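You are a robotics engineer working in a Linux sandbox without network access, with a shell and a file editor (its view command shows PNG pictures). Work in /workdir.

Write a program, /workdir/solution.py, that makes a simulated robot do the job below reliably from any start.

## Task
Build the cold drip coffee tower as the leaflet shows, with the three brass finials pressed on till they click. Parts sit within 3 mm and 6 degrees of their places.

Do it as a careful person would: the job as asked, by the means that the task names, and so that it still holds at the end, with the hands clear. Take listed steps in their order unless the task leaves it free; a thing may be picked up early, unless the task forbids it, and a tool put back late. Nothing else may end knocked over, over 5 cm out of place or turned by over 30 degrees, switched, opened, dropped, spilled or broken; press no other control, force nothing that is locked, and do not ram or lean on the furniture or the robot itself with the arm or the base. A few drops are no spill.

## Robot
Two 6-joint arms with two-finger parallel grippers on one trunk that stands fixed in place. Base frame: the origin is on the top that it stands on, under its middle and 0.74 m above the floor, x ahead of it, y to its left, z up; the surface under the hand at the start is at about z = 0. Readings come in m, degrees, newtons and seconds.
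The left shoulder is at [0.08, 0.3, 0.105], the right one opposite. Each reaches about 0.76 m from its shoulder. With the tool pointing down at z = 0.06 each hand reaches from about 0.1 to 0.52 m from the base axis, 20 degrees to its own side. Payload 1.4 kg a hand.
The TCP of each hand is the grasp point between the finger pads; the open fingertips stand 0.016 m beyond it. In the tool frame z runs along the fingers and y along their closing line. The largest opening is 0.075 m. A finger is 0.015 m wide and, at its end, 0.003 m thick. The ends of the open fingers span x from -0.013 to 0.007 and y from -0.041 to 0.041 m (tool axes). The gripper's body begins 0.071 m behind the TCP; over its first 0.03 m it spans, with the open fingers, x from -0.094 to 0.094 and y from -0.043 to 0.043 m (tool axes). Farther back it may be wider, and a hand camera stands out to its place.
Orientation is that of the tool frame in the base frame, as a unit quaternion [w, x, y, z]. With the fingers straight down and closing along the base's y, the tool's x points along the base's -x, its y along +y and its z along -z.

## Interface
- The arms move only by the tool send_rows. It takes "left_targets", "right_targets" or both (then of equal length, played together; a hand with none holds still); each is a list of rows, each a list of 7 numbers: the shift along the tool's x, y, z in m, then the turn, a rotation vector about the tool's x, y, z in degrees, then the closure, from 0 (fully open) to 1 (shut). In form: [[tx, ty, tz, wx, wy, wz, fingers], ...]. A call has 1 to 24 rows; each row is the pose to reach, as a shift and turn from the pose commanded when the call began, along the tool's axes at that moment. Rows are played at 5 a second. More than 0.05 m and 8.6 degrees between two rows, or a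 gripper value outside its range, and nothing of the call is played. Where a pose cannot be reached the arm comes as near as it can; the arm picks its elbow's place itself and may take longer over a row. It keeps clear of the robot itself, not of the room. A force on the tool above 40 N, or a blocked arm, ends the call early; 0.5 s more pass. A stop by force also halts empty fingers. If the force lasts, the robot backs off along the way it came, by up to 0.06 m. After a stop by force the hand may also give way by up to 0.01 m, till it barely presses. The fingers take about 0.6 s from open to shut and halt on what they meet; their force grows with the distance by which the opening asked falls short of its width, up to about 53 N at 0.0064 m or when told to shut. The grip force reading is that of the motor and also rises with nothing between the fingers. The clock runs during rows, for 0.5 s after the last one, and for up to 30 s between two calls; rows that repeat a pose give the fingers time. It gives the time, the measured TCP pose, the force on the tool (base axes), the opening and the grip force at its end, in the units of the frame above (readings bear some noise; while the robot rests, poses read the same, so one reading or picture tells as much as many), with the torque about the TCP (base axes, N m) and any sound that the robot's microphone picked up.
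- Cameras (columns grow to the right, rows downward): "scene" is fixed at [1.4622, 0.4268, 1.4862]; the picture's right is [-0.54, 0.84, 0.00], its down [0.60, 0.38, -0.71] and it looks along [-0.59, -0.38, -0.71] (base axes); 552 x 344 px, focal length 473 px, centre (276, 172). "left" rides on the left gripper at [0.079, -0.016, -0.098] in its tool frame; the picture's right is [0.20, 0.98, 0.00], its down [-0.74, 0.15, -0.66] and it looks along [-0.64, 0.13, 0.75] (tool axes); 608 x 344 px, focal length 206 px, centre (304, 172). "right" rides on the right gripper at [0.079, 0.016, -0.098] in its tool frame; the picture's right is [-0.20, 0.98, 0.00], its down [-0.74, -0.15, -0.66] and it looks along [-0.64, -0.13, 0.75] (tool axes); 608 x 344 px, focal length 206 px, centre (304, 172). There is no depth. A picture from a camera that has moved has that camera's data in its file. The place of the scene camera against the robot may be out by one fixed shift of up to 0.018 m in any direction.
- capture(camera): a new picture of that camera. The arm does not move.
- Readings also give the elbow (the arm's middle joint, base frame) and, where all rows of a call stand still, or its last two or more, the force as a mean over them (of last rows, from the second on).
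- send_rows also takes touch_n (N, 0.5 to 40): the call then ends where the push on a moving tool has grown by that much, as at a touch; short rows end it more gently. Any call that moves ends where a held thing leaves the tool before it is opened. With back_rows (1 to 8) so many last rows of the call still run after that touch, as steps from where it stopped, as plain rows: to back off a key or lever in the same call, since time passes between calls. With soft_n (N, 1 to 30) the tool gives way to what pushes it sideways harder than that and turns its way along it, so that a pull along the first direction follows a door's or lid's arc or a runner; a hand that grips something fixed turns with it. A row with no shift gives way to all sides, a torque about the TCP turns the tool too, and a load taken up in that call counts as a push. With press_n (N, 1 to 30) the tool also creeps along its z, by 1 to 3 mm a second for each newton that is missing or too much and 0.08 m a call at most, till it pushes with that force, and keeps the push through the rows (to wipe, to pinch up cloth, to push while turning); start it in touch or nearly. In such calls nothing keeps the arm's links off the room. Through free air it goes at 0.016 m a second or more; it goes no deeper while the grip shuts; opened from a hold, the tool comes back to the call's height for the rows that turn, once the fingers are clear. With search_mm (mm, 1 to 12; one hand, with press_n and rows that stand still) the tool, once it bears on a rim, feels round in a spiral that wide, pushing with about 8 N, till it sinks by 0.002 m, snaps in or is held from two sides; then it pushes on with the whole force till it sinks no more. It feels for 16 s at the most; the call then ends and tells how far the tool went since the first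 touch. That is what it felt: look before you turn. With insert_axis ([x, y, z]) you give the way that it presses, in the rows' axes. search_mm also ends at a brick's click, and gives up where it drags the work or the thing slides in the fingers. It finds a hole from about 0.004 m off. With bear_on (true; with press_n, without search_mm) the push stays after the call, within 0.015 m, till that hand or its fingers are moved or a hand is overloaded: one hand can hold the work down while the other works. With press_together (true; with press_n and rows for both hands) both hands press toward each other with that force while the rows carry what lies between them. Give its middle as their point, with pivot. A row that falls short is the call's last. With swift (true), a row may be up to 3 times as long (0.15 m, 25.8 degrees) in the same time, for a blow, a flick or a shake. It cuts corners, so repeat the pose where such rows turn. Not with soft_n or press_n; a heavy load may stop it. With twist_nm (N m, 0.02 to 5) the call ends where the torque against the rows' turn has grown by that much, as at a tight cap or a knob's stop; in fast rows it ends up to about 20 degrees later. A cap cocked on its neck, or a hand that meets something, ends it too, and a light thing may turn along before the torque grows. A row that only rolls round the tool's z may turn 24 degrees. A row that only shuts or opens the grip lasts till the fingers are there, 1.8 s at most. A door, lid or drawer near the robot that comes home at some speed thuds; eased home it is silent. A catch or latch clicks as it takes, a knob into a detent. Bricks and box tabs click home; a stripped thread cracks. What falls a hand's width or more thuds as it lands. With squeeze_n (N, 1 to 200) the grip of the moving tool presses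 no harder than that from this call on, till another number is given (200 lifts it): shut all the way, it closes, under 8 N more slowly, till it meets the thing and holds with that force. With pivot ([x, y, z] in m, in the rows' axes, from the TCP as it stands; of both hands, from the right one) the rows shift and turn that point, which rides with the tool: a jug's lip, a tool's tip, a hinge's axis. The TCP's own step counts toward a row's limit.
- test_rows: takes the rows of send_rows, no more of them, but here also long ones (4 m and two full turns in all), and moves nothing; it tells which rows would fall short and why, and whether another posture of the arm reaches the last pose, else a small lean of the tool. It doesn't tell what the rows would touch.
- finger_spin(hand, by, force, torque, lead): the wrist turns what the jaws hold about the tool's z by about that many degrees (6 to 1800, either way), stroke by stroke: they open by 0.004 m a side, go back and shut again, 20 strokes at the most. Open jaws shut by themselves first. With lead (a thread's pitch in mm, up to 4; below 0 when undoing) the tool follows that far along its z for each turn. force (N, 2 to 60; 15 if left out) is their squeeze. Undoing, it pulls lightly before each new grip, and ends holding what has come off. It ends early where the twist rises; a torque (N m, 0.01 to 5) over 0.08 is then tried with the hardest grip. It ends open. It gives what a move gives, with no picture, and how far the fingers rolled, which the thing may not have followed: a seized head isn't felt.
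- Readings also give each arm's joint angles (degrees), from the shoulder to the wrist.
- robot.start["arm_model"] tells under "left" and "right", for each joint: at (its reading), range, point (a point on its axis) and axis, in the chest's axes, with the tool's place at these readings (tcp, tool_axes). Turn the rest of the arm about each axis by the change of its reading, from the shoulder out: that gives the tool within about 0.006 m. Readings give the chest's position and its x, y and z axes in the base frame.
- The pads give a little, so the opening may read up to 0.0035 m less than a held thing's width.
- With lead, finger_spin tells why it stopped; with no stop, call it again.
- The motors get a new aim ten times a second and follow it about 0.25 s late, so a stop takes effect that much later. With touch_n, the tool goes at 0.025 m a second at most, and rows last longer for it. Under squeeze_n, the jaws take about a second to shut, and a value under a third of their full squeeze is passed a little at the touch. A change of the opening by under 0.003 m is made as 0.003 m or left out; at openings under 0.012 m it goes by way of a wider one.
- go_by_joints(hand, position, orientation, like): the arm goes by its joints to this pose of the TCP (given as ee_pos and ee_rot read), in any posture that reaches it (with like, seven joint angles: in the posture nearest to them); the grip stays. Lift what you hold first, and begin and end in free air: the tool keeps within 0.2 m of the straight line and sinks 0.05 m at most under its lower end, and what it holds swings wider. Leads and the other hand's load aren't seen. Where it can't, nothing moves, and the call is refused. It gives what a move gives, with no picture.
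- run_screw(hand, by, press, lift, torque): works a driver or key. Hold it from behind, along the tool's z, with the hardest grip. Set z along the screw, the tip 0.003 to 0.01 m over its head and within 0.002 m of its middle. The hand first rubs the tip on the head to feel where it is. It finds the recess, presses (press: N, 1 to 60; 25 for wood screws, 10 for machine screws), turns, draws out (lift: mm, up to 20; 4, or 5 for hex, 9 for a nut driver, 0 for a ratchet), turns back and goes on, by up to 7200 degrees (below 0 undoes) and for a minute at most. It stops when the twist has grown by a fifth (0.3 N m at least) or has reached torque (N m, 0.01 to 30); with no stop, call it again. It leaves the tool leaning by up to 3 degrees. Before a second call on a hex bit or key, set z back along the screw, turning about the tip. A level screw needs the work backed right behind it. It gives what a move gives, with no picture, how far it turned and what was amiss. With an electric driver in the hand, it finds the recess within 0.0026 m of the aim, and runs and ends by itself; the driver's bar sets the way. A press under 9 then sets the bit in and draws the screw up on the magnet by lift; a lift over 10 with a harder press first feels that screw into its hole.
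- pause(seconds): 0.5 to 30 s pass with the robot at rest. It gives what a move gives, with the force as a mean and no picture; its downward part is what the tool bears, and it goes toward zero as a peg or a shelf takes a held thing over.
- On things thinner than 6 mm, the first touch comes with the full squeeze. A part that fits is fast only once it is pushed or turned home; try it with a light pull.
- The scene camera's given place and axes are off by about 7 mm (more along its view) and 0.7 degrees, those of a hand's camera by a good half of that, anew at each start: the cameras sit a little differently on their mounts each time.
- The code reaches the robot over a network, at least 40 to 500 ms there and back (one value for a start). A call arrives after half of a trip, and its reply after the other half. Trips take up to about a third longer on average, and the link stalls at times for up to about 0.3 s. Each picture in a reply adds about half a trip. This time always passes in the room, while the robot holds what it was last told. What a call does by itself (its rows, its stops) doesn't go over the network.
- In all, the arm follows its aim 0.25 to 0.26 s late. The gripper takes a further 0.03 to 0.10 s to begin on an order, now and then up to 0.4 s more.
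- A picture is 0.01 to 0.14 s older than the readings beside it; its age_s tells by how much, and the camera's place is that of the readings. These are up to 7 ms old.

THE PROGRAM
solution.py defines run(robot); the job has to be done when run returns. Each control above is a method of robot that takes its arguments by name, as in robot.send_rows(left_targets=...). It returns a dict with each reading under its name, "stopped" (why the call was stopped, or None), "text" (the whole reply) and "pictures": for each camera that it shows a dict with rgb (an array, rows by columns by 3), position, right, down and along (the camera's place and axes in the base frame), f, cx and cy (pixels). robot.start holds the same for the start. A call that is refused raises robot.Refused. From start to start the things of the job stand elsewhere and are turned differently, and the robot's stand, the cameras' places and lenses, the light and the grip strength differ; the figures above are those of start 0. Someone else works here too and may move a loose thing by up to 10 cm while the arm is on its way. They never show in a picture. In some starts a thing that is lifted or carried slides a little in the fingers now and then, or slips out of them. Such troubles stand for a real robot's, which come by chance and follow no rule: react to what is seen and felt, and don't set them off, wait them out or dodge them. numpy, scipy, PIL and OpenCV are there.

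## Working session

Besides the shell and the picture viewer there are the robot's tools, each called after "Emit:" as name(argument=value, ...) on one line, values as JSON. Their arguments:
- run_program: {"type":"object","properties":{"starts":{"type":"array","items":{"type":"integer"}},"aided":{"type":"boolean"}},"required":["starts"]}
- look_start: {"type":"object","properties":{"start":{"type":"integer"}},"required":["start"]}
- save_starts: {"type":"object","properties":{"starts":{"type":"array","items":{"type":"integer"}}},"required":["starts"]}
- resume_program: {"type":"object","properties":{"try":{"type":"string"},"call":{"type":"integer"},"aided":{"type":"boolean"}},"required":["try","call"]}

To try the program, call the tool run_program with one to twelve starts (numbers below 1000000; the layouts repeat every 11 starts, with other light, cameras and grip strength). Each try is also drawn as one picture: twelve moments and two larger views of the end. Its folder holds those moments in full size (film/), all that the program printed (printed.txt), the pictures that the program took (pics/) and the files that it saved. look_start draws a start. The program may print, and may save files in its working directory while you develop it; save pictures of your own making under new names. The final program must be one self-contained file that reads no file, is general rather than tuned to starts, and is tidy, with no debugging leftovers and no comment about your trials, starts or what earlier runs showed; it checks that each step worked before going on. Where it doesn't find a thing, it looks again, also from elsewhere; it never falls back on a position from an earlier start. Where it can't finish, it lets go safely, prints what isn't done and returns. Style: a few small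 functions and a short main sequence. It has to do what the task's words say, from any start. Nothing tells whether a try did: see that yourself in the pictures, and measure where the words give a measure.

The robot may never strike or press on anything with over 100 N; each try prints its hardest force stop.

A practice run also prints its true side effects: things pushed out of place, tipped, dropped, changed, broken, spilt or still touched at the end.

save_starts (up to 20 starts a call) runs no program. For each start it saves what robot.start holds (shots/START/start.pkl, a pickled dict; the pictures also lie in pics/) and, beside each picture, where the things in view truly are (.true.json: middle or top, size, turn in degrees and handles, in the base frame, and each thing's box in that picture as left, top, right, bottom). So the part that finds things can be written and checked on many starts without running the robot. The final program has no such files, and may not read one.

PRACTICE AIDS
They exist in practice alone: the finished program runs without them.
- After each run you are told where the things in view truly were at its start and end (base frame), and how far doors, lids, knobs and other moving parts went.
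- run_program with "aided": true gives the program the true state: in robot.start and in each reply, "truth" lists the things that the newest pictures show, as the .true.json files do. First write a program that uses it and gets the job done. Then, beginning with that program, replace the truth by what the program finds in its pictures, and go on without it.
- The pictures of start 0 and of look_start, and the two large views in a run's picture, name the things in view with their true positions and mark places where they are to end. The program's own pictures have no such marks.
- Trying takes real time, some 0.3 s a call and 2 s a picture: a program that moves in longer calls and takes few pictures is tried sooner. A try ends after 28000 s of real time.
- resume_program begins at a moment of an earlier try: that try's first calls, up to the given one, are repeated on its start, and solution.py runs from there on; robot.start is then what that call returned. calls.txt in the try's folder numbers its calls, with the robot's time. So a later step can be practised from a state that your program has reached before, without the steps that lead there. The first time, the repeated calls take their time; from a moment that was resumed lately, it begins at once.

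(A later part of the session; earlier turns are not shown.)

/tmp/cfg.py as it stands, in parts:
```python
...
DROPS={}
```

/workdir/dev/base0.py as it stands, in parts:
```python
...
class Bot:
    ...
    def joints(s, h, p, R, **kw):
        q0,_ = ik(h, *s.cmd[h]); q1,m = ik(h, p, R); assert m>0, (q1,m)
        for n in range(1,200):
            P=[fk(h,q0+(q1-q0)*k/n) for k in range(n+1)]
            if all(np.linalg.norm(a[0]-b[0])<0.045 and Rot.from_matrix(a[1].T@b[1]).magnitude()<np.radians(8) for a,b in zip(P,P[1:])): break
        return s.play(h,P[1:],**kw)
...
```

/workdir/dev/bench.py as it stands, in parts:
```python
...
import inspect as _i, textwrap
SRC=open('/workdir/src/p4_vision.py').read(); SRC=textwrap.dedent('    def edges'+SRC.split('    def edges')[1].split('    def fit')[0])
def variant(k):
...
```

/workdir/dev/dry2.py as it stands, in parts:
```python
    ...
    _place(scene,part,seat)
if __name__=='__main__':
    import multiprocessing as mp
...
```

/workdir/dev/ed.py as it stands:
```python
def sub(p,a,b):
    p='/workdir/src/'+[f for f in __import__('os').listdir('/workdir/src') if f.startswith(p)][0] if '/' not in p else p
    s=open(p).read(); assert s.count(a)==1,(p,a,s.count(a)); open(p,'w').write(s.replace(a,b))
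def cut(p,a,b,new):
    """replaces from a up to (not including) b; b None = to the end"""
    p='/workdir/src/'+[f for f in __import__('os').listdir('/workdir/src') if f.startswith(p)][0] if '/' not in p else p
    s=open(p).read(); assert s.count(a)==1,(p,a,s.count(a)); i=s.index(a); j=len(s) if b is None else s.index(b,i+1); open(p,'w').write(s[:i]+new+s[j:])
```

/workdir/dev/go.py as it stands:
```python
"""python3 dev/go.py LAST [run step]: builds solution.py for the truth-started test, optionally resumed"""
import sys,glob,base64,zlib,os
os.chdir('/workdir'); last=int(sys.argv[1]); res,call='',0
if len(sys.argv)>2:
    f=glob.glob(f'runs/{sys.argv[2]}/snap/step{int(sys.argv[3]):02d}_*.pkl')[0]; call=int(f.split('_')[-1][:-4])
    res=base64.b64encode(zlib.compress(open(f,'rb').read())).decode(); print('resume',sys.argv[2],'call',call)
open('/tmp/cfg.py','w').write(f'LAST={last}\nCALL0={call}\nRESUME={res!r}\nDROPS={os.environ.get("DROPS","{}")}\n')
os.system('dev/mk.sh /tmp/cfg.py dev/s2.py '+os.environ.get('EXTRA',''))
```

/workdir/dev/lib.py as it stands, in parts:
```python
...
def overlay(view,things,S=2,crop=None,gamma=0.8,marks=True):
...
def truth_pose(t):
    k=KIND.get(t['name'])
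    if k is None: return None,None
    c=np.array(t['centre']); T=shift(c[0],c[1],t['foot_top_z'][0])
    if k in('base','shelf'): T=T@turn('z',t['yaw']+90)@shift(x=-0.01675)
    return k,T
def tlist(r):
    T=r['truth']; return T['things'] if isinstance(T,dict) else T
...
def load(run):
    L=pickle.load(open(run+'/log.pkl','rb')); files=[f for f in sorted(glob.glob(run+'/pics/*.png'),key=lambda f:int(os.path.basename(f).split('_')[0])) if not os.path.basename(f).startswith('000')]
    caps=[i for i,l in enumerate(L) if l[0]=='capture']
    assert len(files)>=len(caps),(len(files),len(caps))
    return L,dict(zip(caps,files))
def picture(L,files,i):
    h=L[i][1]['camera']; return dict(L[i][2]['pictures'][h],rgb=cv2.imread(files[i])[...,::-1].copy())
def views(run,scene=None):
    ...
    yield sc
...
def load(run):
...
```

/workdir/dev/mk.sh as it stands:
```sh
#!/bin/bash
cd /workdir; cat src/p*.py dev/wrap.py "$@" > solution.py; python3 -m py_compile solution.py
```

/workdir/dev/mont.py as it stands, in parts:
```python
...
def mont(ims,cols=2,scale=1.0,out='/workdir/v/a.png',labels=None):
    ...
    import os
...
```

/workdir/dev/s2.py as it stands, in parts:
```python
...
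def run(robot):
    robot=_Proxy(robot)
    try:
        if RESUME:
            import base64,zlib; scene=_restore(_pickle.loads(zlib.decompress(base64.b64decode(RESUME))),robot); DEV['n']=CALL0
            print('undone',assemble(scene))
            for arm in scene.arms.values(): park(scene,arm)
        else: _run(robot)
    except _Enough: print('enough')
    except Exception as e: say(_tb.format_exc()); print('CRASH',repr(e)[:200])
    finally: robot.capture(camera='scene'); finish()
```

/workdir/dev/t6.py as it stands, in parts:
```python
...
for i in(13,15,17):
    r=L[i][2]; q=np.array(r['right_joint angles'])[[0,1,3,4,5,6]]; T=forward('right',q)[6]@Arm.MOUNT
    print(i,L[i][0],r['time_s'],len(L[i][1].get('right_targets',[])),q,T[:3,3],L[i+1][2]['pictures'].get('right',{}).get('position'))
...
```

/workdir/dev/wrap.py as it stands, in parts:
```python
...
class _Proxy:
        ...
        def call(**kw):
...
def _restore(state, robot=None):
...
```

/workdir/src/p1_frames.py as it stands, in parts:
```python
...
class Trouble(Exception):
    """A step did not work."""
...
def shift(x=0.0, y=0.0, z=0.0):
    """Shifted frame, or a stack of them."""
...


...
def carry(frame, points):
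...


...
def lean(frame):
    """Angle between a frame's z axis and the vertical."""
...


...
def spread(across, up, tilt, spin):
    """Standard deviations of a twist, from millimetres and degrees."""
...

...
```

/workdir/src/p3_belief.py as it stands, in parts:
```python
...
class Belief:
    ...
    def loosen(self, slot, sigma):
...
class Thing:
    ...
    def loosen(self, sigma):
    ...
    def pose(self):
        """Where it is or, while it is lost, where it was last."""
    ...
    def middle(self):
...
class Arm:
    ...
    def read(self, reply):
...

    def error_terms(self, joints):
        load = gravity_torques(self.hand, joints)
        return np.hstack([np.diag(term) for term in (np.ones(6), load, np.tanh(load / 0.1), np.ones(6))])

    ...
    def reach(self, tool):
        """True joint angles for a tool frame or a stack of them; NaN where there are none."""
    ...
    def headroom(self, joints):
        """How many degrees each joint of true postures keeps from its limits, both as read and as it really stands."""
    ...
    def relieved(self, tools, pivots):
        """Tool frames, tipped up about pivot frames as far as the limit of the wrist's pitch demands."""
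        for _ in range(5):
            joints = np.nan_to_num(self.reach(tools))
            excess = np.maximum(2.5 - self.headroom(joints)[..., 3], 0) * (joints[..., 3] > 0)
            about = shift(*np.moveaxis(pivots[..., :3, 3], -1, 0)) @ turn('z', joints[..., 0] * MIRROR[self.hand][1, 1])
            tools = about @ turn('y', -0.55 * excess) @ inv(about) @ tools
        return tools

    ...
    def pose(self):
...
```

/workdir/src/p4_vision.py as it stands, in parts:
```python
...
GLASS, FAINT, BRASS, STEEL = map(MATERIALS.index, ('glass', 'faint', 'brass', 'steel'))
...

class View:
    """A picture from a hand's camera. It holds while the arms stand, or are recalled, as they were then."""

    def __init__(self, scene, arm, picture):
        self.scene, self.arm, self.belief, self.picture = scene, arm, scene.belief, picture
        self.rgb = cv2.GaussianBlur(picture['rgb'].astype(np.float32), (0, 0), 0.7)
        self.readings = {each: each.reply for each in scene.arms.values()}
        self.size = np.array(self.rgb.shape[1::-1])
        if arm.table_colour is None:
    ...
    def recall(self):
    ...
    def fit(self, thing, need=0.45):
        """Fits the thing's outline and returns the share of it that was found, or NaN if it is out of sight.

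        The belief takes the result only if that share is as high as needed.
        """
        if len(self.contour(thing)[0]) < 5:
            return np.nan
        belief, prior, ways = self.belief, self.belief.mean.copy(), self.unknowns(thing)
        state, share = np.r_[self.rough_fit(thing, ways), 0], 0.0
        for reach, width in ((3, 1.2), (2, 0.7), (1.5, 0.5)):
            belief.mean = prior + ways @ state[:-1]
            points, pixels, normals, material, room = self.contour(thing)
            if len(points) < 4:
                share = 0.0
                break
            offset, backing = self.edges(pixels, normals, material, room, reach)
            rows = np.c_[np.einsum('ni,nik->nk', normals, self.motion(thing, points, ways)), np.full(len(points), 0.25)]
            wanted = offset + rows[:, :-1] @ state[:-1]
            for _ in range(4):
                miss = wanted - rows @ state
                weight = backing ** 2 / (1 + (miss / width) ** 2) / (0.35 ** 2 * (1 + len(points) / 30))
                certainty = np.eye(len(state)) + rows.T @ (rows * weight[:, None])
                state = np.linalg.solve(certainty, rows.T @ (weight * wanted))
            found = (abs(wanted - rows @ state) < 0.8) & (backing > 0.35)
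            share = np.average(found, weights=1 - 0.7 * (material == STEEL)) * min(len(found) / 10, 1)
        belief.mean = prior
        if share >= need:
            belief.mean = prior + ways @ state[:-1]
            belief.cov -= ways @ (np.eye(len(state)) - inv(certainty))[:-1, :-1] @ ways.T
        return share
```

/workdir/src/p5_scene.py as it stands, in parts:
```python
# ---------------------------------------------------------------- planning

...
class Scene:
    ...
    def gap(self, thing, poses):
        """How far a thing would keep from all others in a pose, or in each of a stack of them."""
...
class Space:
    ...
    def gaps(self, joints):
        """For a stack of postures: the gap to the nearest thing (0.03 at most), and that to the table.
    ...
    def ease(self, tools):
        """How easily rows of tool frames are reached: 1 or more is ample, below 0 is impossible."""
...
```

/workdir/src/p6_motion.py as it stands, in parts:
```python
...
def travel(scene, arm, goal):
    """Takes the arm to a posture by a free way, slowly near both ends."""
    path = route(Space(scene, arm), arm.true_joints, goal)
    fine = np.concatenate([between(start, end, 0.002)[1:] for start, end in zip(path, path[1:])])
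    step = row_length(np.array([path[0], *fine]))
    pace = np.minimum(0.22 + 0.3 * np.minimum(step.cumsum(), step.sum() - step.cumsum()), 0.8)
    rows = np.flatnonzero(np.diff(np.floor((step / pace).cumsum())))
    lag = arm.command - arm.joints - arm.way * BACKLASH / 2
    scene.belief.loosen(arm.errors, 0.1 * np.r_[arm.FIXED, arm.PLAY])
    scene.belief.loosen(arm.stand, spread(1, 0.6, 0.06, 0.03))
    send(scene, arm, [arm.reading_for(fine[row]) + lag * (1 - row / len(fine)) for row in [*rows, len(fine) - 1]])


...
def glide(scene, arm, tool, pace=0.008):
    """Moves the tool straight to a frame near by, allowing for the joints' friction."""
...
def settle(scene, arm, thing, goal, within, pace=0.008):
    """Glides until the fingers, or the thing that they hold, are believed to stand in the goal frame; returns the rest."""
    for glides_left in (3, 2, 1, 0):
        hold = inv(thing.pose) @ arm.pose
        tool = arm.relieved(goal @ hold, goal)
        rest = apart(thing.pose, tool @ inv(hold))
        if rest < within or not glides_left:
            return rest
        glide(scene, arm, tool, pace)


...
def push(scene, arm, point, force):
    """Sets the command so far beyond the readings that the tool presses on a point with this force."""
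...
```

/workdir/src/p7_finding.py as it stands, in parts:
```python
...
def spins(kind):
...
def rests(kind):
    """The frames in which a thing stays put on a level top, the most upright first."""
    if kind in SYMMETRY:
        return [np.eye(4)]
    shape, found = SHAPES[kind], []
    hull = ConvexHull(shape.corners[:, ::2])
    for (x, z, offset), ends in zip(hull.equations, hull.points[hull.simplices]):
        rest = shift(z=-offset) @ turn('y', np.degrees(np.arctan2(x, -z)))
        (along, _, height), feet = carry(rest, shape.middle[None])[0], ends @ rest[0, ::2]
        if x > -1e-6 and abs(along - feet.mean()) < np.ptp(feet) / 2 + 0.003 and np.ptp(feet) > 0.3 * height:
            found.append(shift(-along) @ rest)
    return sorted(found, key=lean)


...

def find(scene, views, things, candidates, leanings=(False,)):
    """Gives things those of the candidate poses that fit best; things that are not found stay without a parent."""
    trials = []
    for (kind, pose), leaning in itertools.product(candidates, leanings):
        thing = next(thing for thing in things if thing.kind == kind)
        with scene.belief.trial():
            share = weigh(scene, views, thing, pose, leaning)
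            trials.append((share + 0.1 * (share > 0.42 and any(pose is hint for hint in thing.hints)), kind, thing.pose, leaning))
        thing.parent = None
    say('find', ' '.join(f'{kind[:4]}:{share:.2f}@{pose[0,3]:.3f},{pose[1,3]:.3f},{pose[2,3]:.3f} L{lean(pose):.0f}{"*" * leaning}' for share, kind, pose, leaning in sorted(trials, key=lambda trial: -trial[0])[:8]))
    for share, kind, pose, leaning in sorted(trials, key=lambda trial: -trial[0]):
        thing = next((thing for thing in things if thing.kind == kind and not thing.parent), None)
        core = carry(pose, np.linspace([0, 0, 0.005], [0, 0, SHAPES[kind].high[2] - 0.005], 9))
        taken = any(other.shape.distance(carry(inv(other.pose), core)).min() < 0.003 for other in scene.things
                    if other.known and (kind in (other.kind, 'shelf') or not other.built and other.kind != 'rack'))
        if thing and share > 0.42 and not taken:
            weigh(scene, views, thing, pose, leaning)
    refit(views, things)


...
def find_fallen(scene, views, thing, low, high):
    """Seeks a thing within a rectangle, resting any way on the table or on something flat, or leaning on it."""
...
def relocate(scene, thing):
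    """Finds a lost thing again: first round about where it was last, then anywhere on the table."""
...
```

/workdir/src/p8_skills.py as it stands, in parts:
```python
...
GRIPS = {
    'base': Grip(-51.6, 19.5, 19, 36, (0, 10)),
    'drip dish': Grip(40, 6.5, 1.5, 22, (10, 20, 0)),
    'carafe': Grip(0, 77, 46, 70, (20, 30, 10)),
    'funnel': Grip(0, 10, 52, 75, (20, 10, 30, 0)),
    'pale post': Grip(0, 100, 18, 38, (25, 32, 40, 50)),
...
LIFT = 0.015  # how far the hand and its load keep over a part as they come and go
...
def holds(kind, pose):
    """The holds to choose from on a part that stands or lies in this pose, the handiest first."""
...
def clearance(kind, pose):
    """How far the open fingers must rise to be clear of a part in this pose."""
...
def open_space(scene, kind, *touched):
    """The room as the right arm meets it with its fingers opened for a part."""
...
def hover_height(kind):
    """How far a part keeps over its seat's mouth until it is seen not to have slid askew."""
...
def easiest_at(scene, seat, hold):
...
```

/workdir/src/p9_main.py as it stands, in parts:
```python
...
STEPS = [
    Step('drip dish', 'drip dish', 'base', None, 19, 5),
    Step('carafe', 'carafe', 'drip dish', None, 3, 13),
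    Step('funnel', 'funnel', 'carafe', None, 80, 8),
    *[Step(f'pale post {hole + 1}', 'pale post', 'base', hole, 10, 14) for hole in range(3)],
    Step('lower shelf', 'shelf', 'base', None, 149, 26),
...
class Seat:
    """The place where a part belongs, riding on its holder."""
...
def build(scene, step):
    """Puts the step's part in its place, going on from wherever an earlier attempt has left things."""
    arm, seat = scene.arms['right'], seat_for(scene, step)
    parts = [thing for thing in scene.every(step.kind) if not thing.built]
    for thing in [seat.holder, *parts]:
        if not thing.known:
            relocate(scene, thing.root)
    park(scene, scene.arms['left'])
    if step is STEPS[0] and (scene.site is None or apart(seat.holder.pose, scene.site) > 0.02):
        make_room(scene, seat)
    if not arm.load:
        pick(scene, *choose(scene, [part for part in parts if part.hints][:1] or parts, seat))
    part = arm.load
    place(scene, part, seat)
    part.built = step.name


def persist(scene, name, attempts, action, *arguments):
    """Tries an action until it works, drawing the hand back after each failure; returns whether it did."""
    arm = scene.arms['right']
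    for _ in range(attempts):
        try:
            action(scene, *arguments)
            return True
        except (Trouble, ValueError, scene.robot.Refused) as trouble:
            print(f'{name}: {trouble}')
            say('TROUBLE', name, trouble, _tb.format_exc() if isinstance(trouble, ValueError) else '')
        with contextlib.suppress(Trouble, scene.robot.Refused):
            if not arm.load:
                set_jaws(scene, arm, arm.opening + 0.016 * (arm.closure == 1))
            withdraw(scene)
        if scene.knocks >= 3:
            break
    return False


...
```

```bash
cd /workdir; export OMP_NUM_THREADS=1 OPENBLAS_NUM_THREADS=1
python3 - <<'E'
s=open('/workdir/src/p4_vision.py').read()
i=s.index('class View'); j=s.index('# ---------------------------------------------------------------- planning') if 'planning' in s else len(s)
o=s[i:j].replace("        belief.mean = prior\n        if share >= need:","        belief.mean = prior\n        if share >= need and not os.path.exists('/tmp/nolog'): open('/tmp/states.txt','a').write(f'{thing.kind.replace(\" \",\"_\")} {self.arm.hand} {share:.2f} {state[:-1]@state[:-1]:.1f} {len(points)} {need}\\n')\n        if share >= need:")
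assert 'states.txt' in o
open('/tmp/pa.py','w').write(o)
E
rm -f /tmp/states.txt; python3 dev/rep.py 028_start2,028_start34,028_start35,028_start41 "" /tmp/pa.py 2>&1 | tail -16
python3 - <<'E'
import numpy as np,collections
D=collections.defaultdict(list)
for l in open('/tmp/states.txt'):
    k,h,s,q,n,need=l.split(); D[k,need=='0.3'].append((float(s),float(q),int(n)))
for k,v in sorted(D.items()):
    v=np.array(v); print(k,len(v),np.percentile(v[:,1],[50,90,99,100]).round(0),'share of q>30: ',v[v[:,1]>30,0].round(2)[:10])
E
```

```text
  low filter 028_start41 324 [0.74 0.87 0.82 0.17] [ 0.8 -0.   0.6]
  low globe 028_start41 667 [0.41 0.56 0.71 0.39] [ 0.5  0.4 -0.8]
== /tmp/pa.py 128 s
drip dish        3 3 share [0.77 0.76 0.65 0.7 ] mean [0.1 0.  0.7] sd [0.8 1.3 0.3] level rms 1.53 max 1.9
carafe           4 4 share [0.59 0.68 0.57 0.63] mean [-0.6  0.  -0.2] sd [0.9 0.4 0.8] level rms 1.17 max 2.1
funnel           4 4 share [0.7  0.68 0.69 0.77] mean [-0.1 -0.7  0.5] sd [0.9 0.5 0.5] level rms 1.25 max 2.2
pale post        12 12 share [0.81 0.57 0.82 0.77] mean [-0.3  0.7 -1.4] sd [0.9 1.  0.5] level rms 1.56 max 2.8
shelf            8 8 share [0.87 0.73 0.81 0.72] mean [ 0.1  0.  -0.5] sd [0.4 1.1 0.8] level rms 1.16 max 2.2
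coffee cylinder  4 4 share [0.6  0.64 0.67 0.64] mean [-0.  -0.2  0.8] sd [0.5 0.2 0.6] level rms 0.58 max 0.9
filter           4 4 share [0.81 0.8  0.8  0.51] mean [-0.1 -0.3  0.9] sd [0.5 0.3 0.3] level rms 0.66 max 0.9
spreader         4 4 share [0.64 0.78 0.67 0.56] mean [ 0.1 -0.1  1. ] sd [0.5 0.3 0.4] level rms 0.66 max 0.8
dark post        12 12 share [0.74 0.64 0.74 0.79] mean [ 0.1  0.  -0.1] sd [0.7 0.6 0.5] level rms 0.92 max 1.3
finial           1 12 share [0.83 0.69 0.84 0.66] mean [ 0.7  0.6 -0.4] sd [0. 0. 0.] level rms 0.94 max 0.9
globe            3 3 share [0.32 0.59 0.66 0.42] mean [1.  1.1 0.7] sd [0.4 1.5 2. ] level rms 2.13 max 3.5
lid              2 4 share [0.7  0.62 0.52 0.59] mean [ 0.4 -0.   1.2] sd [0.  0.4 0.3] level rms 0.54 max 0.5
needle           1 4 share [ nan 0.69 0.79 0.52] mean [ 3.   0.4 -1. ] sd [0. 0. 0.] level rms 3.03 max 3.0
('base', False) 210 [ 1.  4. 12. 17.] share of q>30:  []
('carafe', False) 138 [ 1.  2. 11. 23.] share of q>30:  []
('carafe', True) 181 [ 5. 19. 28. 32.] share of q>30:  [0.52]
('coffee_cylinder', False) 139 [ 1.  4. 10. 13.] share of q>30:  []
('coffee_cylinder', True) 78 [ 6. 17. 30. 37.] share of q>30:  [0.48]
('dark_post', False) 391 [ 0.  2.  8. 23.] share of q>30:  []
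('dark_post', True) 300 [ 6. 21. 43. 49.] share of q>30:  [0.83 0.74 0.81 0.81 0.48 0.42 0.58]
('drip_dish', False) 166 [1. 3. 6. 8.] share of q>30:  []
('drip_dish', True) 30 [ 1. 10. 20. 24.] share of q>30:  []
('filter', False) 134 [ 1.  8. 24. 27.] share of q>30:  []
('filter', True) 116 [10. 30. 51. 51.] share of q>30:  [0.57 0.65 0.62 0.62 0.62 0.71 0.52 0.43 0.47 0.45]
('fingers', False) 677 [ 0.  2. 10. 23.] share of q>30:  []
('finial', False) 248 [ 1.  4.  9. 15.] share of q>30:  []
('finial', True) 310 [ 2.  5. 13. 16.] share of q>30:  []
('funnel', False) 103 [ 1.  5. 12. 13.] share of q>30:  []
('funnel', True) 86 [ 5. 14. 19. 19.] share of q>30:  []
('globe', False) 52 [ 2.  5. 15. 16.] share of q>30:  []
('globe', True) 139 [ 5. 17. 29. 30.] share of q>30:  [0.57]
('leaflet', False) 6 [ 2.  7. 10. 11.] share of q>30:  []
('lid', False) 56 [1. 4. 7. 8.] share of q>30:  []
('lid', True) 132 [ 3.  9. 15. 18.] share of q>30:  []
('needle', False) 60 [ 1.  4. 14. 24.] share of q>30:  []
('needle', True) 149 [ 3. 17. 29. 31.] share of q>30:  [0.45]
('pale_post', False) 330 [ 0.  2.  8. 11.] share of q>30:  []
('pale_post', True) 339 [ 6. 23. 34. 44.] share of q>30:  [0.74 0.75 0.55 0.53 0.37 0.56 0.37 0.49 0.35]
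('rack', False) 40 [1. 3. 4. 4.] share of q>30:  []
('shelf', False) 377 [ 1.  5. 14. 21.] share of q>30:  []
('shelf', True) 143 [ 6. 25. 36. 40.] share of q>30:  [0.82 0.75 0.61 0.66]
('spreader', False) 144 [ 1.  5. 12. 14.] share of q>30:  []
('spreader', True) 128 [ 7. 15. 21. 23.] share of q>30:  []
```

```bash
cd /workdir; export OMP_NUM_THREADS=1 OPENBLAS_NUM_THREADS=1; grep -n -B6 -A8 TROUBLE runs/028_start31/say.txt | cut -c1-200; grep -n -B3 -A8 TROUBLE runs/028_start35/say.txt | cut -c1-250;  grep -n -B3 -A8 TROUBLE runs/028_start34/say.txt | cut -c1-250
```

```text
137-[359 725s 510r] near [0.73 0.85 0.77 0.57] [0.8 0.2 9.8] 0.3 sd [0.3 0.2 0.2] lag [ 0.2  0.  -0.2 -0.2  0.  -0. ]
138-[362 729s 515r] down [0.63 0.82 0.75 0.81] [-1.  -0.1  1.1] 0.5 sd [0.4 0.2 0.2] lag [-0.1 -0.2  0.5 -0.6 -0.1 -0.3]
139-[366 735s 518r] after [0.65 0.98 0.75 0.9 ] [-1.   0.1 -0.6] 2.4 sd [0.3 0.2 0.2] lag [ 0.   0.3 -0.3  0.3 -0.  -0.3]
140-[366 735s 518r] STEP dark post 1
141-[368 746s 521r] choose dark post [35.      0.9754  1.0113] [ 0.1604 -0.7026  0.0214] 0
142-[371 753s 524r] pick [0.98 0.95] [  21.     0.8   84.4  -18.8 -236.6   -6.5]
143:[371 753s 524r] TROUBLE dark post 1 out of reach 
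144-[374 758s 526r] choose dark post [35.      0.8871  1.0114] [ 0.2562 -0.6871  0.0207] 0
145-[378 768s 529r] pick [1.   0.97] [ 0.1  3.7 86.9  8.5 11.3  0.1]
146-[380 771s 530r] pick [0.98 0.97] [-1.1 -0.5 38.6  1.7 -0.2  3.2]
147-[382 775s 532r] closed 0.0164 [-0.4 -0.2 -0.5 -1.7  1.4 -5.3]
148-[384 778s 534r] lifted 0.0164 0.66 [ -0.5  -0.1   1.8   7.5 -19.8  -4.4]
149-[390 796s 547r] slide? [0.65 0.55 0.53 0.65 0.29 0.67 0.07 0.68] 1.1
150-[390 796s 548r] hover [0.59 0.69 0.78 0.7 ] [ 0.9 -5.9 32.5] 2.1 sd [0.4 0.3 0.3] lag [ 0.3  0.1  0.1 -0.3 -0.2 -0.2]
151-[394 802s 552r] near [0.6  0.66 0.74 0.85] [-0.7  0.8 18. ] 0.3 sd [0.2 0.2 0.3] lag [-0.1 -0.2  0.3 -0.1 -0.2 -0.1]
--
260-[678 1362s 942r] pick [0.94 0.94] [ 0.2  2.8 27.9 -0.3  4.8 -1.9]
261-[680 1364s 943r] pick [0.7 0.7] [-2.2  1.3 11.8  0.7 10.7  1.1]
262-[682 1369s 945r] closed 0.0532 [-0.3  0.1  0.7  4.2 -3.9 -0.6]
263-[684 1371s 947r] lifted 0.0532 0.89 [-0.5  0.4 -0.   6.8  2.9  1.6]
264-[684 1371s 955r] free place 47 3.019988910614571
265-[692 1393s 969r] laid 0.9714285714285714 [ 0.2226 -0.1202  0.    ] 0.0
266:[692 1393s 969r] TROUBLE lid the lid needs another hold 
267-[695 1398s 972r] choose lid [50.      1.1145  0.9164] [ 0.2226 -0.1202  0.    ] 0
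268-[698 1404s 976r] pick [0.71 0.71] [-1.2  0.  29.6 -6.6 22.9 -8.1]
269-[700 1406s 978r] pick [0.77 0.77] [ 0.  -1.   9.7 -0.4 -9.5 -6.9]
270-[702 1411s 980r] closed 0.0532 [ 1.5  0.6 -0.4  7.  -7.1  0.2]
271-[704 1413s 983r] lifted 0.0532 0.56 [-0.5  0.8  1.1 -0.2 21.1  2.4]
272-[709 1428s 1000r] hover [0.68 0.87 0.68 0.57] [-3.9 -2.7 25.6] 3.7 sd [0.5 0.3 0.2] lag [-0.5  0.  -0.1 -0.4 -0.4 -0. ]
273-[714 1435s 1007r] near [0.72 0.78 0.51 0.64] [0.6 0.7 9.9] 0.2 sd [0.4 0.2 0.2] lag [-0.3 -0.  -0.2 -0.3 -0.3 -0.1]
274-[718 1440s 1013r] near [0.63 0.77 0.56 0.63] [-0.   0.1  9. ] 0.2 sd [0.4 0.2 0.2] lag [-0.2  0.3 -0.6 -0.1 -0.1  0.1]
229-[621 1310s 885r] STEP globe
230-[623 1319s 889r] choose globe [58.      1.1897  1.1831] [0.4053 0.1308 0.    ] 0
231-[626 1327s 892r] pick [0.5 0.5] [ 1.  -2.2 32.1 -4.7 -2.8 -1.3]
232:[626 1327s 892r] TROUBLE globe the globe is not where it was 
233-[638 1352s 920r] find glob:0.88@0.401,0.130,0.000 L0 glob:0.83@0.404,0.129,0.003 L2* glob:0.80@0.400,0.129,0.000 L0 glob:0.80@0.385,0.119,0.000 L0 glob:0.75@0.403,0.128,0.002 L2* glob:0.74@0.382,0.125,0.098 L180 glob:0.71@0.384,0.118,-0.003 L1* g
234-[639 1366s 924r] choose globe [58.      1.1886  1.183 ] [0.3986 0.13   0.    ] 0
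235-[642 1373s 928r] pick [0.66 0.66] [ 0.1 -0.3 43.4 19.9 -5.2  5.8]
236-[645 1377s 930r] pick [0.73 0.73] [-1.9  0.1 12.9  4.   0.4  3.4]
237-[647 1381s 931r] closed 0.0476 [ 0.8  2.2  0.7  6.9  2.9 -3.2]
238-[649 1383s 934r] lifted 0.0476 0.63 [ 0.5  0.4  1.4 11.  15.7 12.7]
239-[654 1398s 947r] hover [0.72 0.62 0.75 0.49] [ 0.8 -1.9 34.2] 2.1 sd [0.4 0.5 0.2] lag [ 0.5 -0.  -0.9 -0.8  0.4  0.2]
240-[658 1404s 953r] near [0.45 0.6  0.59 0.48] [-0.3  0.6 20.4] 0.5 sd [0.2 0.4 0.3] lag [ 0.4 -0.2 -0.7 -1.4  0.7  0.3]
7-[27 101s 137r] STEP drip dish
8-[28 102s 141r] drag 1.2557217024307799 [ 0.242  -0.2731  0.    ] [ 0.0335 -0.0182  0.      0.      0.     -0.4189]
9-[31 111s 143r] pick [0.03 0.03] [  4.9  -3.   25.1  -2.4  -7.1 -18.9]
10:[31 111s 143r] TROUBLE drip dish the base is not where it was 
11-[44 139s 154r] find base:0.75@0.317,-0.303,0.000 L0 base:0.67@0.317,-0.303,0.001 L0* base:0.30@0.199,-0.468,0.012 L0 base:0.26@0.190,-0.478,0.011 L30* base:0.20@0.242,-0.273,0.000 L0 base:0.09@0.242,-0.273,0.000 L0*
12-[45 142s 157r] choose drip dish [10.      1.1989  1.1987] [ 0.4306 -0.1723  0.    ] 0
13-[48 149s 159r] pick [0.83 0.83] [ 2.7  2.  32.6 15.6 -4.1  4.1]
14-[50 151s 160r] pick [0.91 0.91] [-0.2  0.8  8.7 -1.6  1.3  1.3]
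15-[52 154s 161r] closed 0.0029 [-0.4 -0.3 -1.1 -3.1  1.5  0.3]
16-[54 156s 163r] lifted 0.0029 0.83 [ 0.4 -1.2  0.1  9.6  3.2  4.1]
17-[59 166s 169r] hover [0.86 0.83 0.82 0.86] [-2.5  5.6 31.6] 0.3 sd [0.4 0.3 0.3] lag [-0.7  0.1 -0.1  0.  -0.5 -0.6]
18-[64 171s 172r] near [0.76 0.8  0.76 0.76] [0.5 0.3 9.7] 0.3 sd [0.3 0.2 0.2] lag [-0.  -0.1 -0.6 -0.1 -0.6 -0.1]
```

```bash
cd /workdir; export OMP_NUM_THREADS=1 OPENBLAS_NUM_THREADS=1; sed -n 257,260p runs/028_start31/say.txt | cut -c1-200
cat > /tmp/t.py <<'E'
exec(open('/workdir/dev/lib.py').read())
sc=_restore(pickle.load(open('runs/028_start31/snap/684_right.pkl','rb'))); R=sc.arms['right']; part=R.load
step=[s for s in STEPS if s.name=='lid'][0]; seat=Seat([t for t in sc.things if t.built==step.on][0],step)
for name,hold in [('actual',inv(part.pose)@R.pose)]+[(i,h) for i,h in enumerate(holds('lid',part.pose)[:3])]:
    print(name,180-lean(hold),hold[:3,3],easiest_at(sc,seat,hold)[0])
    space=open_space(sc,'lid',seat.holder); pose=seat.pose; depth=seat.depth; kind='lid'
    heights = np.array([0, depth + 0.004, max(depth + hover_height(kind), clearance(kind, pose) + LIFT)])
    upright = shift(z=heights) @ (pose @ spins(kind))[:, None] @ hold
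    tools = space.arm.relieved(upright, upright); J=R.reach(tools)
    tipped = np.degrees(norm((tools - upright)[:, 1, :3, 2], axis=1))
    for j,t,e in zip(J,tipped,space.ease(tools)):
        if R.headroom(j).min()>-5: print('  ',j[0].round(0),R.headroom(j).min(1).round(1),round(t,1),round(e,2),np.round(space.gaps(j)[0],3))
E
python3 /tmp/t.py
```

```text
[672 1344s 935r] after [0.19 0.64 0.49 0.6 ] [ 0.2  1.  -0.5] 0.3 sd [0.3 0.4 0.2] lag [-0.3  0.1 -0.4  0.3 -0.1 -0. ]
[672 1344s 935r] STEP lid
[674 1353s 938r] choose lid [  2.       0.1873 -31.7124] [0.0784 0.0764 0.    ] 0
[678 1362s 942r] pick [0.94 0.94] [ 0.2  2.8 27.9 -0.3  4.8 -1.9]
actual 2.2391259233102403 [-0.     -0.0003  0.0239] -31.71222229812872
0 52.0 [-0.     -0.0071  0.0218] 1.098607438025545
   [-17. -19.  70.  84.  53. -37.] [2.5 2.5 2.5] 7.1 1.09 [0.03 0.03 0.03]
   [ 26. -20.  70.  84. 129.  39.] [2.5 2.5 2.5] 7.6 1.09 [0.03 0.03 0.03]
   [ 17. -18.  67.  84. 112.  18.] [2.8 2.5 2.5] 1.6 1.1 [0.03 0.03 0.03]
   [  5. -21.  69.  81.  91.   1.] [6.4 3.7 2.5] 0.0 1.1 [0.03 0.03 0.03]
   [ -8. -19.  67.  84.  70. -17.] [3.3 2.5 2.5] 1.3 1.1 [0.03 0.03 0.03]
1 50.0 [-0.     -0.0069  0.0221] 0.955664743226862
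   [-16. -19.  69.  84.  55. -37.] [2.5 2.5 2.5] 8.6 1.09 [0.03 0.03 0.03]
   [ 24. -19.  69.  84. 126.  38.] [2.5 2.5 2.5] 9.0 1.09 [0.03 0.03 0.03]
   [ 16. -18.  66.  84. 111.  18.] [2.5 2.5 2.5] 3.4 1.1 [0.03 0.03 0.03]
   [  5. -18.  66.  83.  91.   1.] [3.5 2.5 2.5] 1.2 1.1 [0.03 0.03 0.03]
   [ -7. -18.  66.  84.  71. -17.] [2.5 2.5 2.5] 3.1 1.1 [0.03 0.03 0.03]
2 47.0 [-0.     -0.0066  0.0225] 0.34495333479257045
   [ 15. -18.  66.  84. 109.  18.] [2.5 2.5 3.6] 6.2 1.1 [0.03 0.03 0.03]
   [  5. -18.  64.  84.  91.   1.] [2.5 2.5 2.7] 4.3 1.1 [0.03 0.03 0.03]
   [ -6. -18.  65.  84.  73. -17.] [2.5 2.5 3.4] 6.0 1.1 [0.03 0.03 0.03]
```

```bash
cd /workdir; for f in runs/0{1,2}*/say.txt; do awk -v F=$f '/STEP/{step=$0} /left the tool|has slid|slipped out/{ if ($0 ~ /STOPPED|has slid/) print F, substr(step,index(step,"STEP")), "|", substr(prev,1,60), "|", substr($0,1,90)} {prev=$0}' $f; done | cut -c1-250
```

```text
runs/021_start13/say.txt STEP finial 3 | [640 972s 780r] lifted 0.0204 [0.72] [-1.5 -0.8  0.4 -0.1 -7 | [641 975s 782r] STOPPED stopped in row 10 (right hand): the held thing left the tool; the 
runs/022_start28/say.txt STEP lower shelf | [231 328s 276r] lifted 0.0359 [0.61] [ -1.1  -1.   -2.5 -19. | [232 330s 277r] STOPPED stopped in row 6 (right hand): the held thing left the tool; the c
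runs/022_start29/say.txt STEP lower shelf | [248 347s 303r] lifted 0.0351 [0.63] [ 1.4 -1.2 -1.3  1.9 -8 | [249 349s 304r] STOPPED stopped in row 4 (right hand): the held thing left the tool; the c
runs/024_start28/say.txt STEP funnel | [111 216s 247r] lifted 0.0532 [0.75] [  -1.9    0.1   -1.5 - | [112 219s 248r] STOPPED stopped in row 6 (right hand): the held thing left the tool; the c
runs/025_start31/say.txt STEP upper shelf | [495 984s 751r] slide? [0.46 0.3  0.7  0.21 0.68 0.11 0.35 0 | [495 984s 751r] TROUBLE upper shelf the shelf has slid in the fingers 
runs/025_start31/say.txt STEP upper shelf | [525 1050s 795r] slide? [0.38 0.35 0.73 0.18 0.71 0.06 0.72  | [525 1050s 795r] TROUBLE upper shelf the shelf has slid in the fingers 
runs/025_start33/say.txt STEP upper shelf | [551 796s 731r] slide? [0.31 0.34 0.73 0.18 0.75 0.05 0.76 0 | [551 796s 731r] TROUBLE upper shelf the shelf has slid in the fingers 
runs/026_start31/say.txt  | [126 285s 179r] closed 0.0336 [ 1.5  2.   2.4 10.5 -7.2  4.4 | [127 287s 180r] STOPPED stopped in row 7 (right hand): the held thing left the tool; the c
runs/026_start33/say.txt  | [136 205s 143r] closed 0.0362 [ 0.3  0.  -0.3 -3.1 -0.8  4.2 | [137 208s 144r] STOPPED stopped in row 8 (right hand): the held thing left the tool; the c
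runs/028_start37/say.txt STEP drip dish | [79 166s 171r] lifted 0.0026 0.8 [ 0.8 -1.6  0.3 24.4  2.9 - | [80 168s 172r] STOPPED stopped in row 6 (right hand): the held thing left the tool; the coawk: fatal: cannot open file `runs/01*/say.txt' for reading: No such file or directory
```

```bash
cd /workdir; export OMP_NUM_THREADS=1 OPENBLAS_NUM_THREADS=1; rm -rf /tmp/src_bak7; cp -r src /tmp/src_bak7
python3 - <<'E'
exec(open('/workdir/dev/ed.py').read())
sub('p4',"""weights=1 - 0.7 * (material == STEEL)) * min(len(found) / 10, 1)
""","""weights=1 - 0.7 * (material == STEEL)) * min(len(found) / 10, 1)
            share /= max(state[:-1] @ state[:-1] / 22, 1)
""")
sub('p4',"""        The belief takes the result only if that share is as high as needed.
""","""        A far-fetched fit counts for less. The belief takes the result only if the share is as high as needed.
""")
sub('p7',"""        if thing and share > 0.42 and not taken:
""","""        if thing and share > 0.42 and not taken and is_borne(scene, thing, pose):
""")
sub('p7',"""def find(scene, views, things, candidates""","""def is_borne(scene, thing, pose):
    \"\"\"Whether a thing in this pose would rest on the table or on another thing.\"\"\"
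    return carry(pose, thing.shape.corners)[:, 2].min() < 0.007 or scene.gap(thing, pose) < 0.006


def find(scene, views, things, candidates""")
sub('p3',"""    def error_terms(self, joints):""","""    def loosen(self, times):
        self.belief.loosen(self.errors, times * 0.1 * np.r_[self.FIXED, self.PLAY])
        self.belief.loosen(self.stand, times * spread(1, 0.6, 0.06, 0.03))

    def error_terms(self, joints):""")
sub('p6',"""    scene.belief.loosen(arm.errors, 0.1 * np.r_[arm.FIXED, arm.PLAY])
    scene.belief.loosen(arm.stand, spread(1, 0.6, 0.06, 0.03))
""","""    arm.loosen(1)
""")
sub('p6',"""        glide(scene, arm, tool, pace)
""","""        if norm(glide(scene, arm, tool, pace)[arm.hand + '_ft_force']) > 20:
            push(scene, arm, goal[:3, 3], np.zeros(3))
            raise Trouble('something is in the way')
""")
sub('p9',"""        with contextlib.suppress(Trouble, scene.robot.Refused):
            if not arm.load:""","""        arm.loosen(3)
        with contextlib.suppress(Trouble, scene.robot.Refused):
            if not arm.load:""")
sub('p3',"""            joints = np.nan_to_num(self.reach(tools))
            excess = np.maximum(2.5 - self.headroom(joints)[..., 3], 0) * (joints[..., 3] > 0)
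""","""            joints = self.reach(tools)
            excess = np.maximum(2.5 - self.headroom(joints)[..., 3], 0) * (joints[..., 3] > 0) + 5 * np.isnan(joints[..., 3])
""")
sub('p3','as far as the limit of the wrist\'s pitch demands','as far as the arm\'s reach or the limit of the wrist\'s pitch demands')
sub('p9',"""    for thing in [seat.holder, *parts]:
        if not thing.known:
            relocate(scene, thing.root)
""","""    for thing in [seat.holder, *parts]:
        if not thing.known:
            relocate(scene, thing.root)
""")
E
cat > dev/refind.py <<'E'
"""python3 dev/refind.py run call... : replays the search that ends at each call"""
exec(open('/workdir/dev/lib.py').read())
def say(*a): print(*a)
def replay(run,call,draw=False):
    L,files=load(run); caps=[call]
    t=open(run+'/say.txt').read(); import re
    first=max(int(c) for c,tag in re.findall(r'\[(\d+) \d+s \d+r\] (\S+)',t) if int(c)<call)
    caps=[i for i in files if first<i<=call]
    sc=_restore(pickle.load(open(glob.glob(f'{run}/snap/{call:03d}_*.pkl')[0],'rb'))); views=[]
    for i in caps:
        j=max(k for k in range(i) if 'right_joint angles' in L[k][2])
        for a in sc.arms.values(): a.read(L[j][2])
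        views.append(View(sc,sc.arms[L[i][1]['camera']],picture(L,files,i)))
    thing=[t for t in sc.things if not t.parent][0]
    spot=carry(thing.hints[0],thing.shape.middle[None])[0]*[1,1,0]; t0=time.time()
    find_fallen(sc,views,thing,spot[:2]-0.2,spot[:2]+0.2)
    print(run,call,thing.kind,thing.known,thing.pose[:3,3],round(lean(thing.pose)),round(time.time()-t0),'s; truth',[(P[:3,3].round(3),t.get('tilt')) for i in caps for t in tlist(L[i][2]) for k,P in [truth_pose(t)] if k==thing.kind and norm(P[:2,3]-thing.pose[:2,3])<0.1][:1])
    if draw: mont([overlay(v.recall(),[thing],1) for v in views],2,1)
if __name__=='__main__':
    for c in sys.argv[2:]: replay('runs/'+sys.argv[1],int(c),True)
E
python3 dev/refind.py 028_start37 68 92; python3 dev/refind.py 028_start35 638;  python3 dev/refind.py 028_start34 44
```

```text
find drip:0.79@0.377,-0.162,0.004 L2* drip:0.79@0.360,-0.160,0.003 L2* drip:0.79@0.386,-0.156,0.005 L2* drip:0.78@0.370,-0.153,0.005 L1* drip:0.78@0.383,-0.155,0.000 L0 drip:0.78@0.375,-0.162,0.000 L0 drip:0.77@0.360,-0.159,0.000 L0 drip:0.76@0.312,-0.230,0.065 L90
runs/028_start37 68 drip dish True [ 0.3741 -0.1576  0.0052] 1 4 s; truth [(array([ 0.366, -0.151,  0.   ]), 0)]
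find drip:0.93@0.365,-0.151,0.002 L2 drip:0.87@0.364,-0.150,0.006 L4* drip:0.86@0.375,-0.143,0.025 L3* drip:0.81@0.382,-0.139,0.050 L4 drip:0.80@0.364,-0.160,0.000 L0 drip:0.77@0.370,-0.150,0.000 L0 drip:0.75@0.367,-0.150,0.008 L4* drip:0.74@0.359,-0.160,0.005 L5*
runs/028_start37 92 drip dish True [ 0.3656 -0.1506  0.0016] 2 4 s; truth [(array([ 0.369, -0.149,  0.   ]), 0)]
find glob:0.87@0.401,0.130,0.000 L0 glob:0.83@0.404,0.129,0.003 L2* glob:0.81@0.400,0.129,0.000 L0 glob:0.79@0.388,0.116,0.000 L0 glob:0.74@0.403,0.128,0.002 L2* glob:0.72@0.388,0.114,-0.003 L1* glob:0.68@0.404,0.132,0.098 L180 glob:0.67@0.395,0.127,0.098 L180
runs/028_start35 638 globe True [0.3986 0.13   0.    ] 0 7 s; truth [(array([0.405, 0.136, 0.   ]), 0)]
find base:0.75@0.316,-0.303,0.000 L0 base:0.68@0.314,-0.303,0.000 L0* base:0.32@0.194,-0.469,0.012 L0 base:0.22@0.182,-0.484,0.008 L13* base:0.20@0.242,-0.273,0.000 L0 base:0.17@0.249,-0.263,0.000 L0 base:0.13@0.163,-0.398,0.012 L0 base:0.10@0.110,-0.446,0.003 L23*
runs/028_start34 44 base True [ 0.3164 -0.3028  0.    ] 0 3 s; truth [(array([ 0.312, -0.304,  0.   ]), 0)]
```

```bash
cd /workdir; export OMP_NUM_THREADS=1 OPENBLAS_NUM_THREADS=1
python3 - <<'E'
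exec(open('/workdir/dev/ed.py').read())
sub('p7',"np.ptp(feet) > 0.3 * height","np.ptp(feet) > 0.45 * height")
sub('/workdir/dev/s2.py',"    robot=_Proxy(robot)\n","    global DROPS\n    if isinstance(DROPS,list): DROPS=dict(DROPS[int(robot.start['pictures']['left']['rgb'].sum())%len(DROPS)]); print('drops',list(DROPS))\n    robot=_Proxy(robot)\n")
E
python3 - <<'E'
exec(open('/workdir/dev/lib.py').read())
for k in GRIPS: print(k,[round(lean(r)) for r in rests(k)])
E
DROPS="[{'carafe':6,'dark post 1':6,'finial 2':8,'lid':6},{'pale post 1':6,'coffee cylinder':6,'finial 1':8,'needle':6},{'pale post 3':6,'filter':6,'upper shelf':5,'globe':6},{'funnel':6,'spreader':6,'dark post 3':6,'finial 3':8}]" python3 dev/go.py 20
```

```text
base [0]
drip dish [0, 180]
carafe [0, 90, 110, 180]
funnel [0, 90, 180]
pale post [90]
shelf [0]
coffee cylinder [0, 90, 180]
filter [0, 108]
spreader [0, 90, 180]
dark post [90]
finial [0, 87]
globe [0, 60, 180]
lid [0, 180]
needle [86]
```

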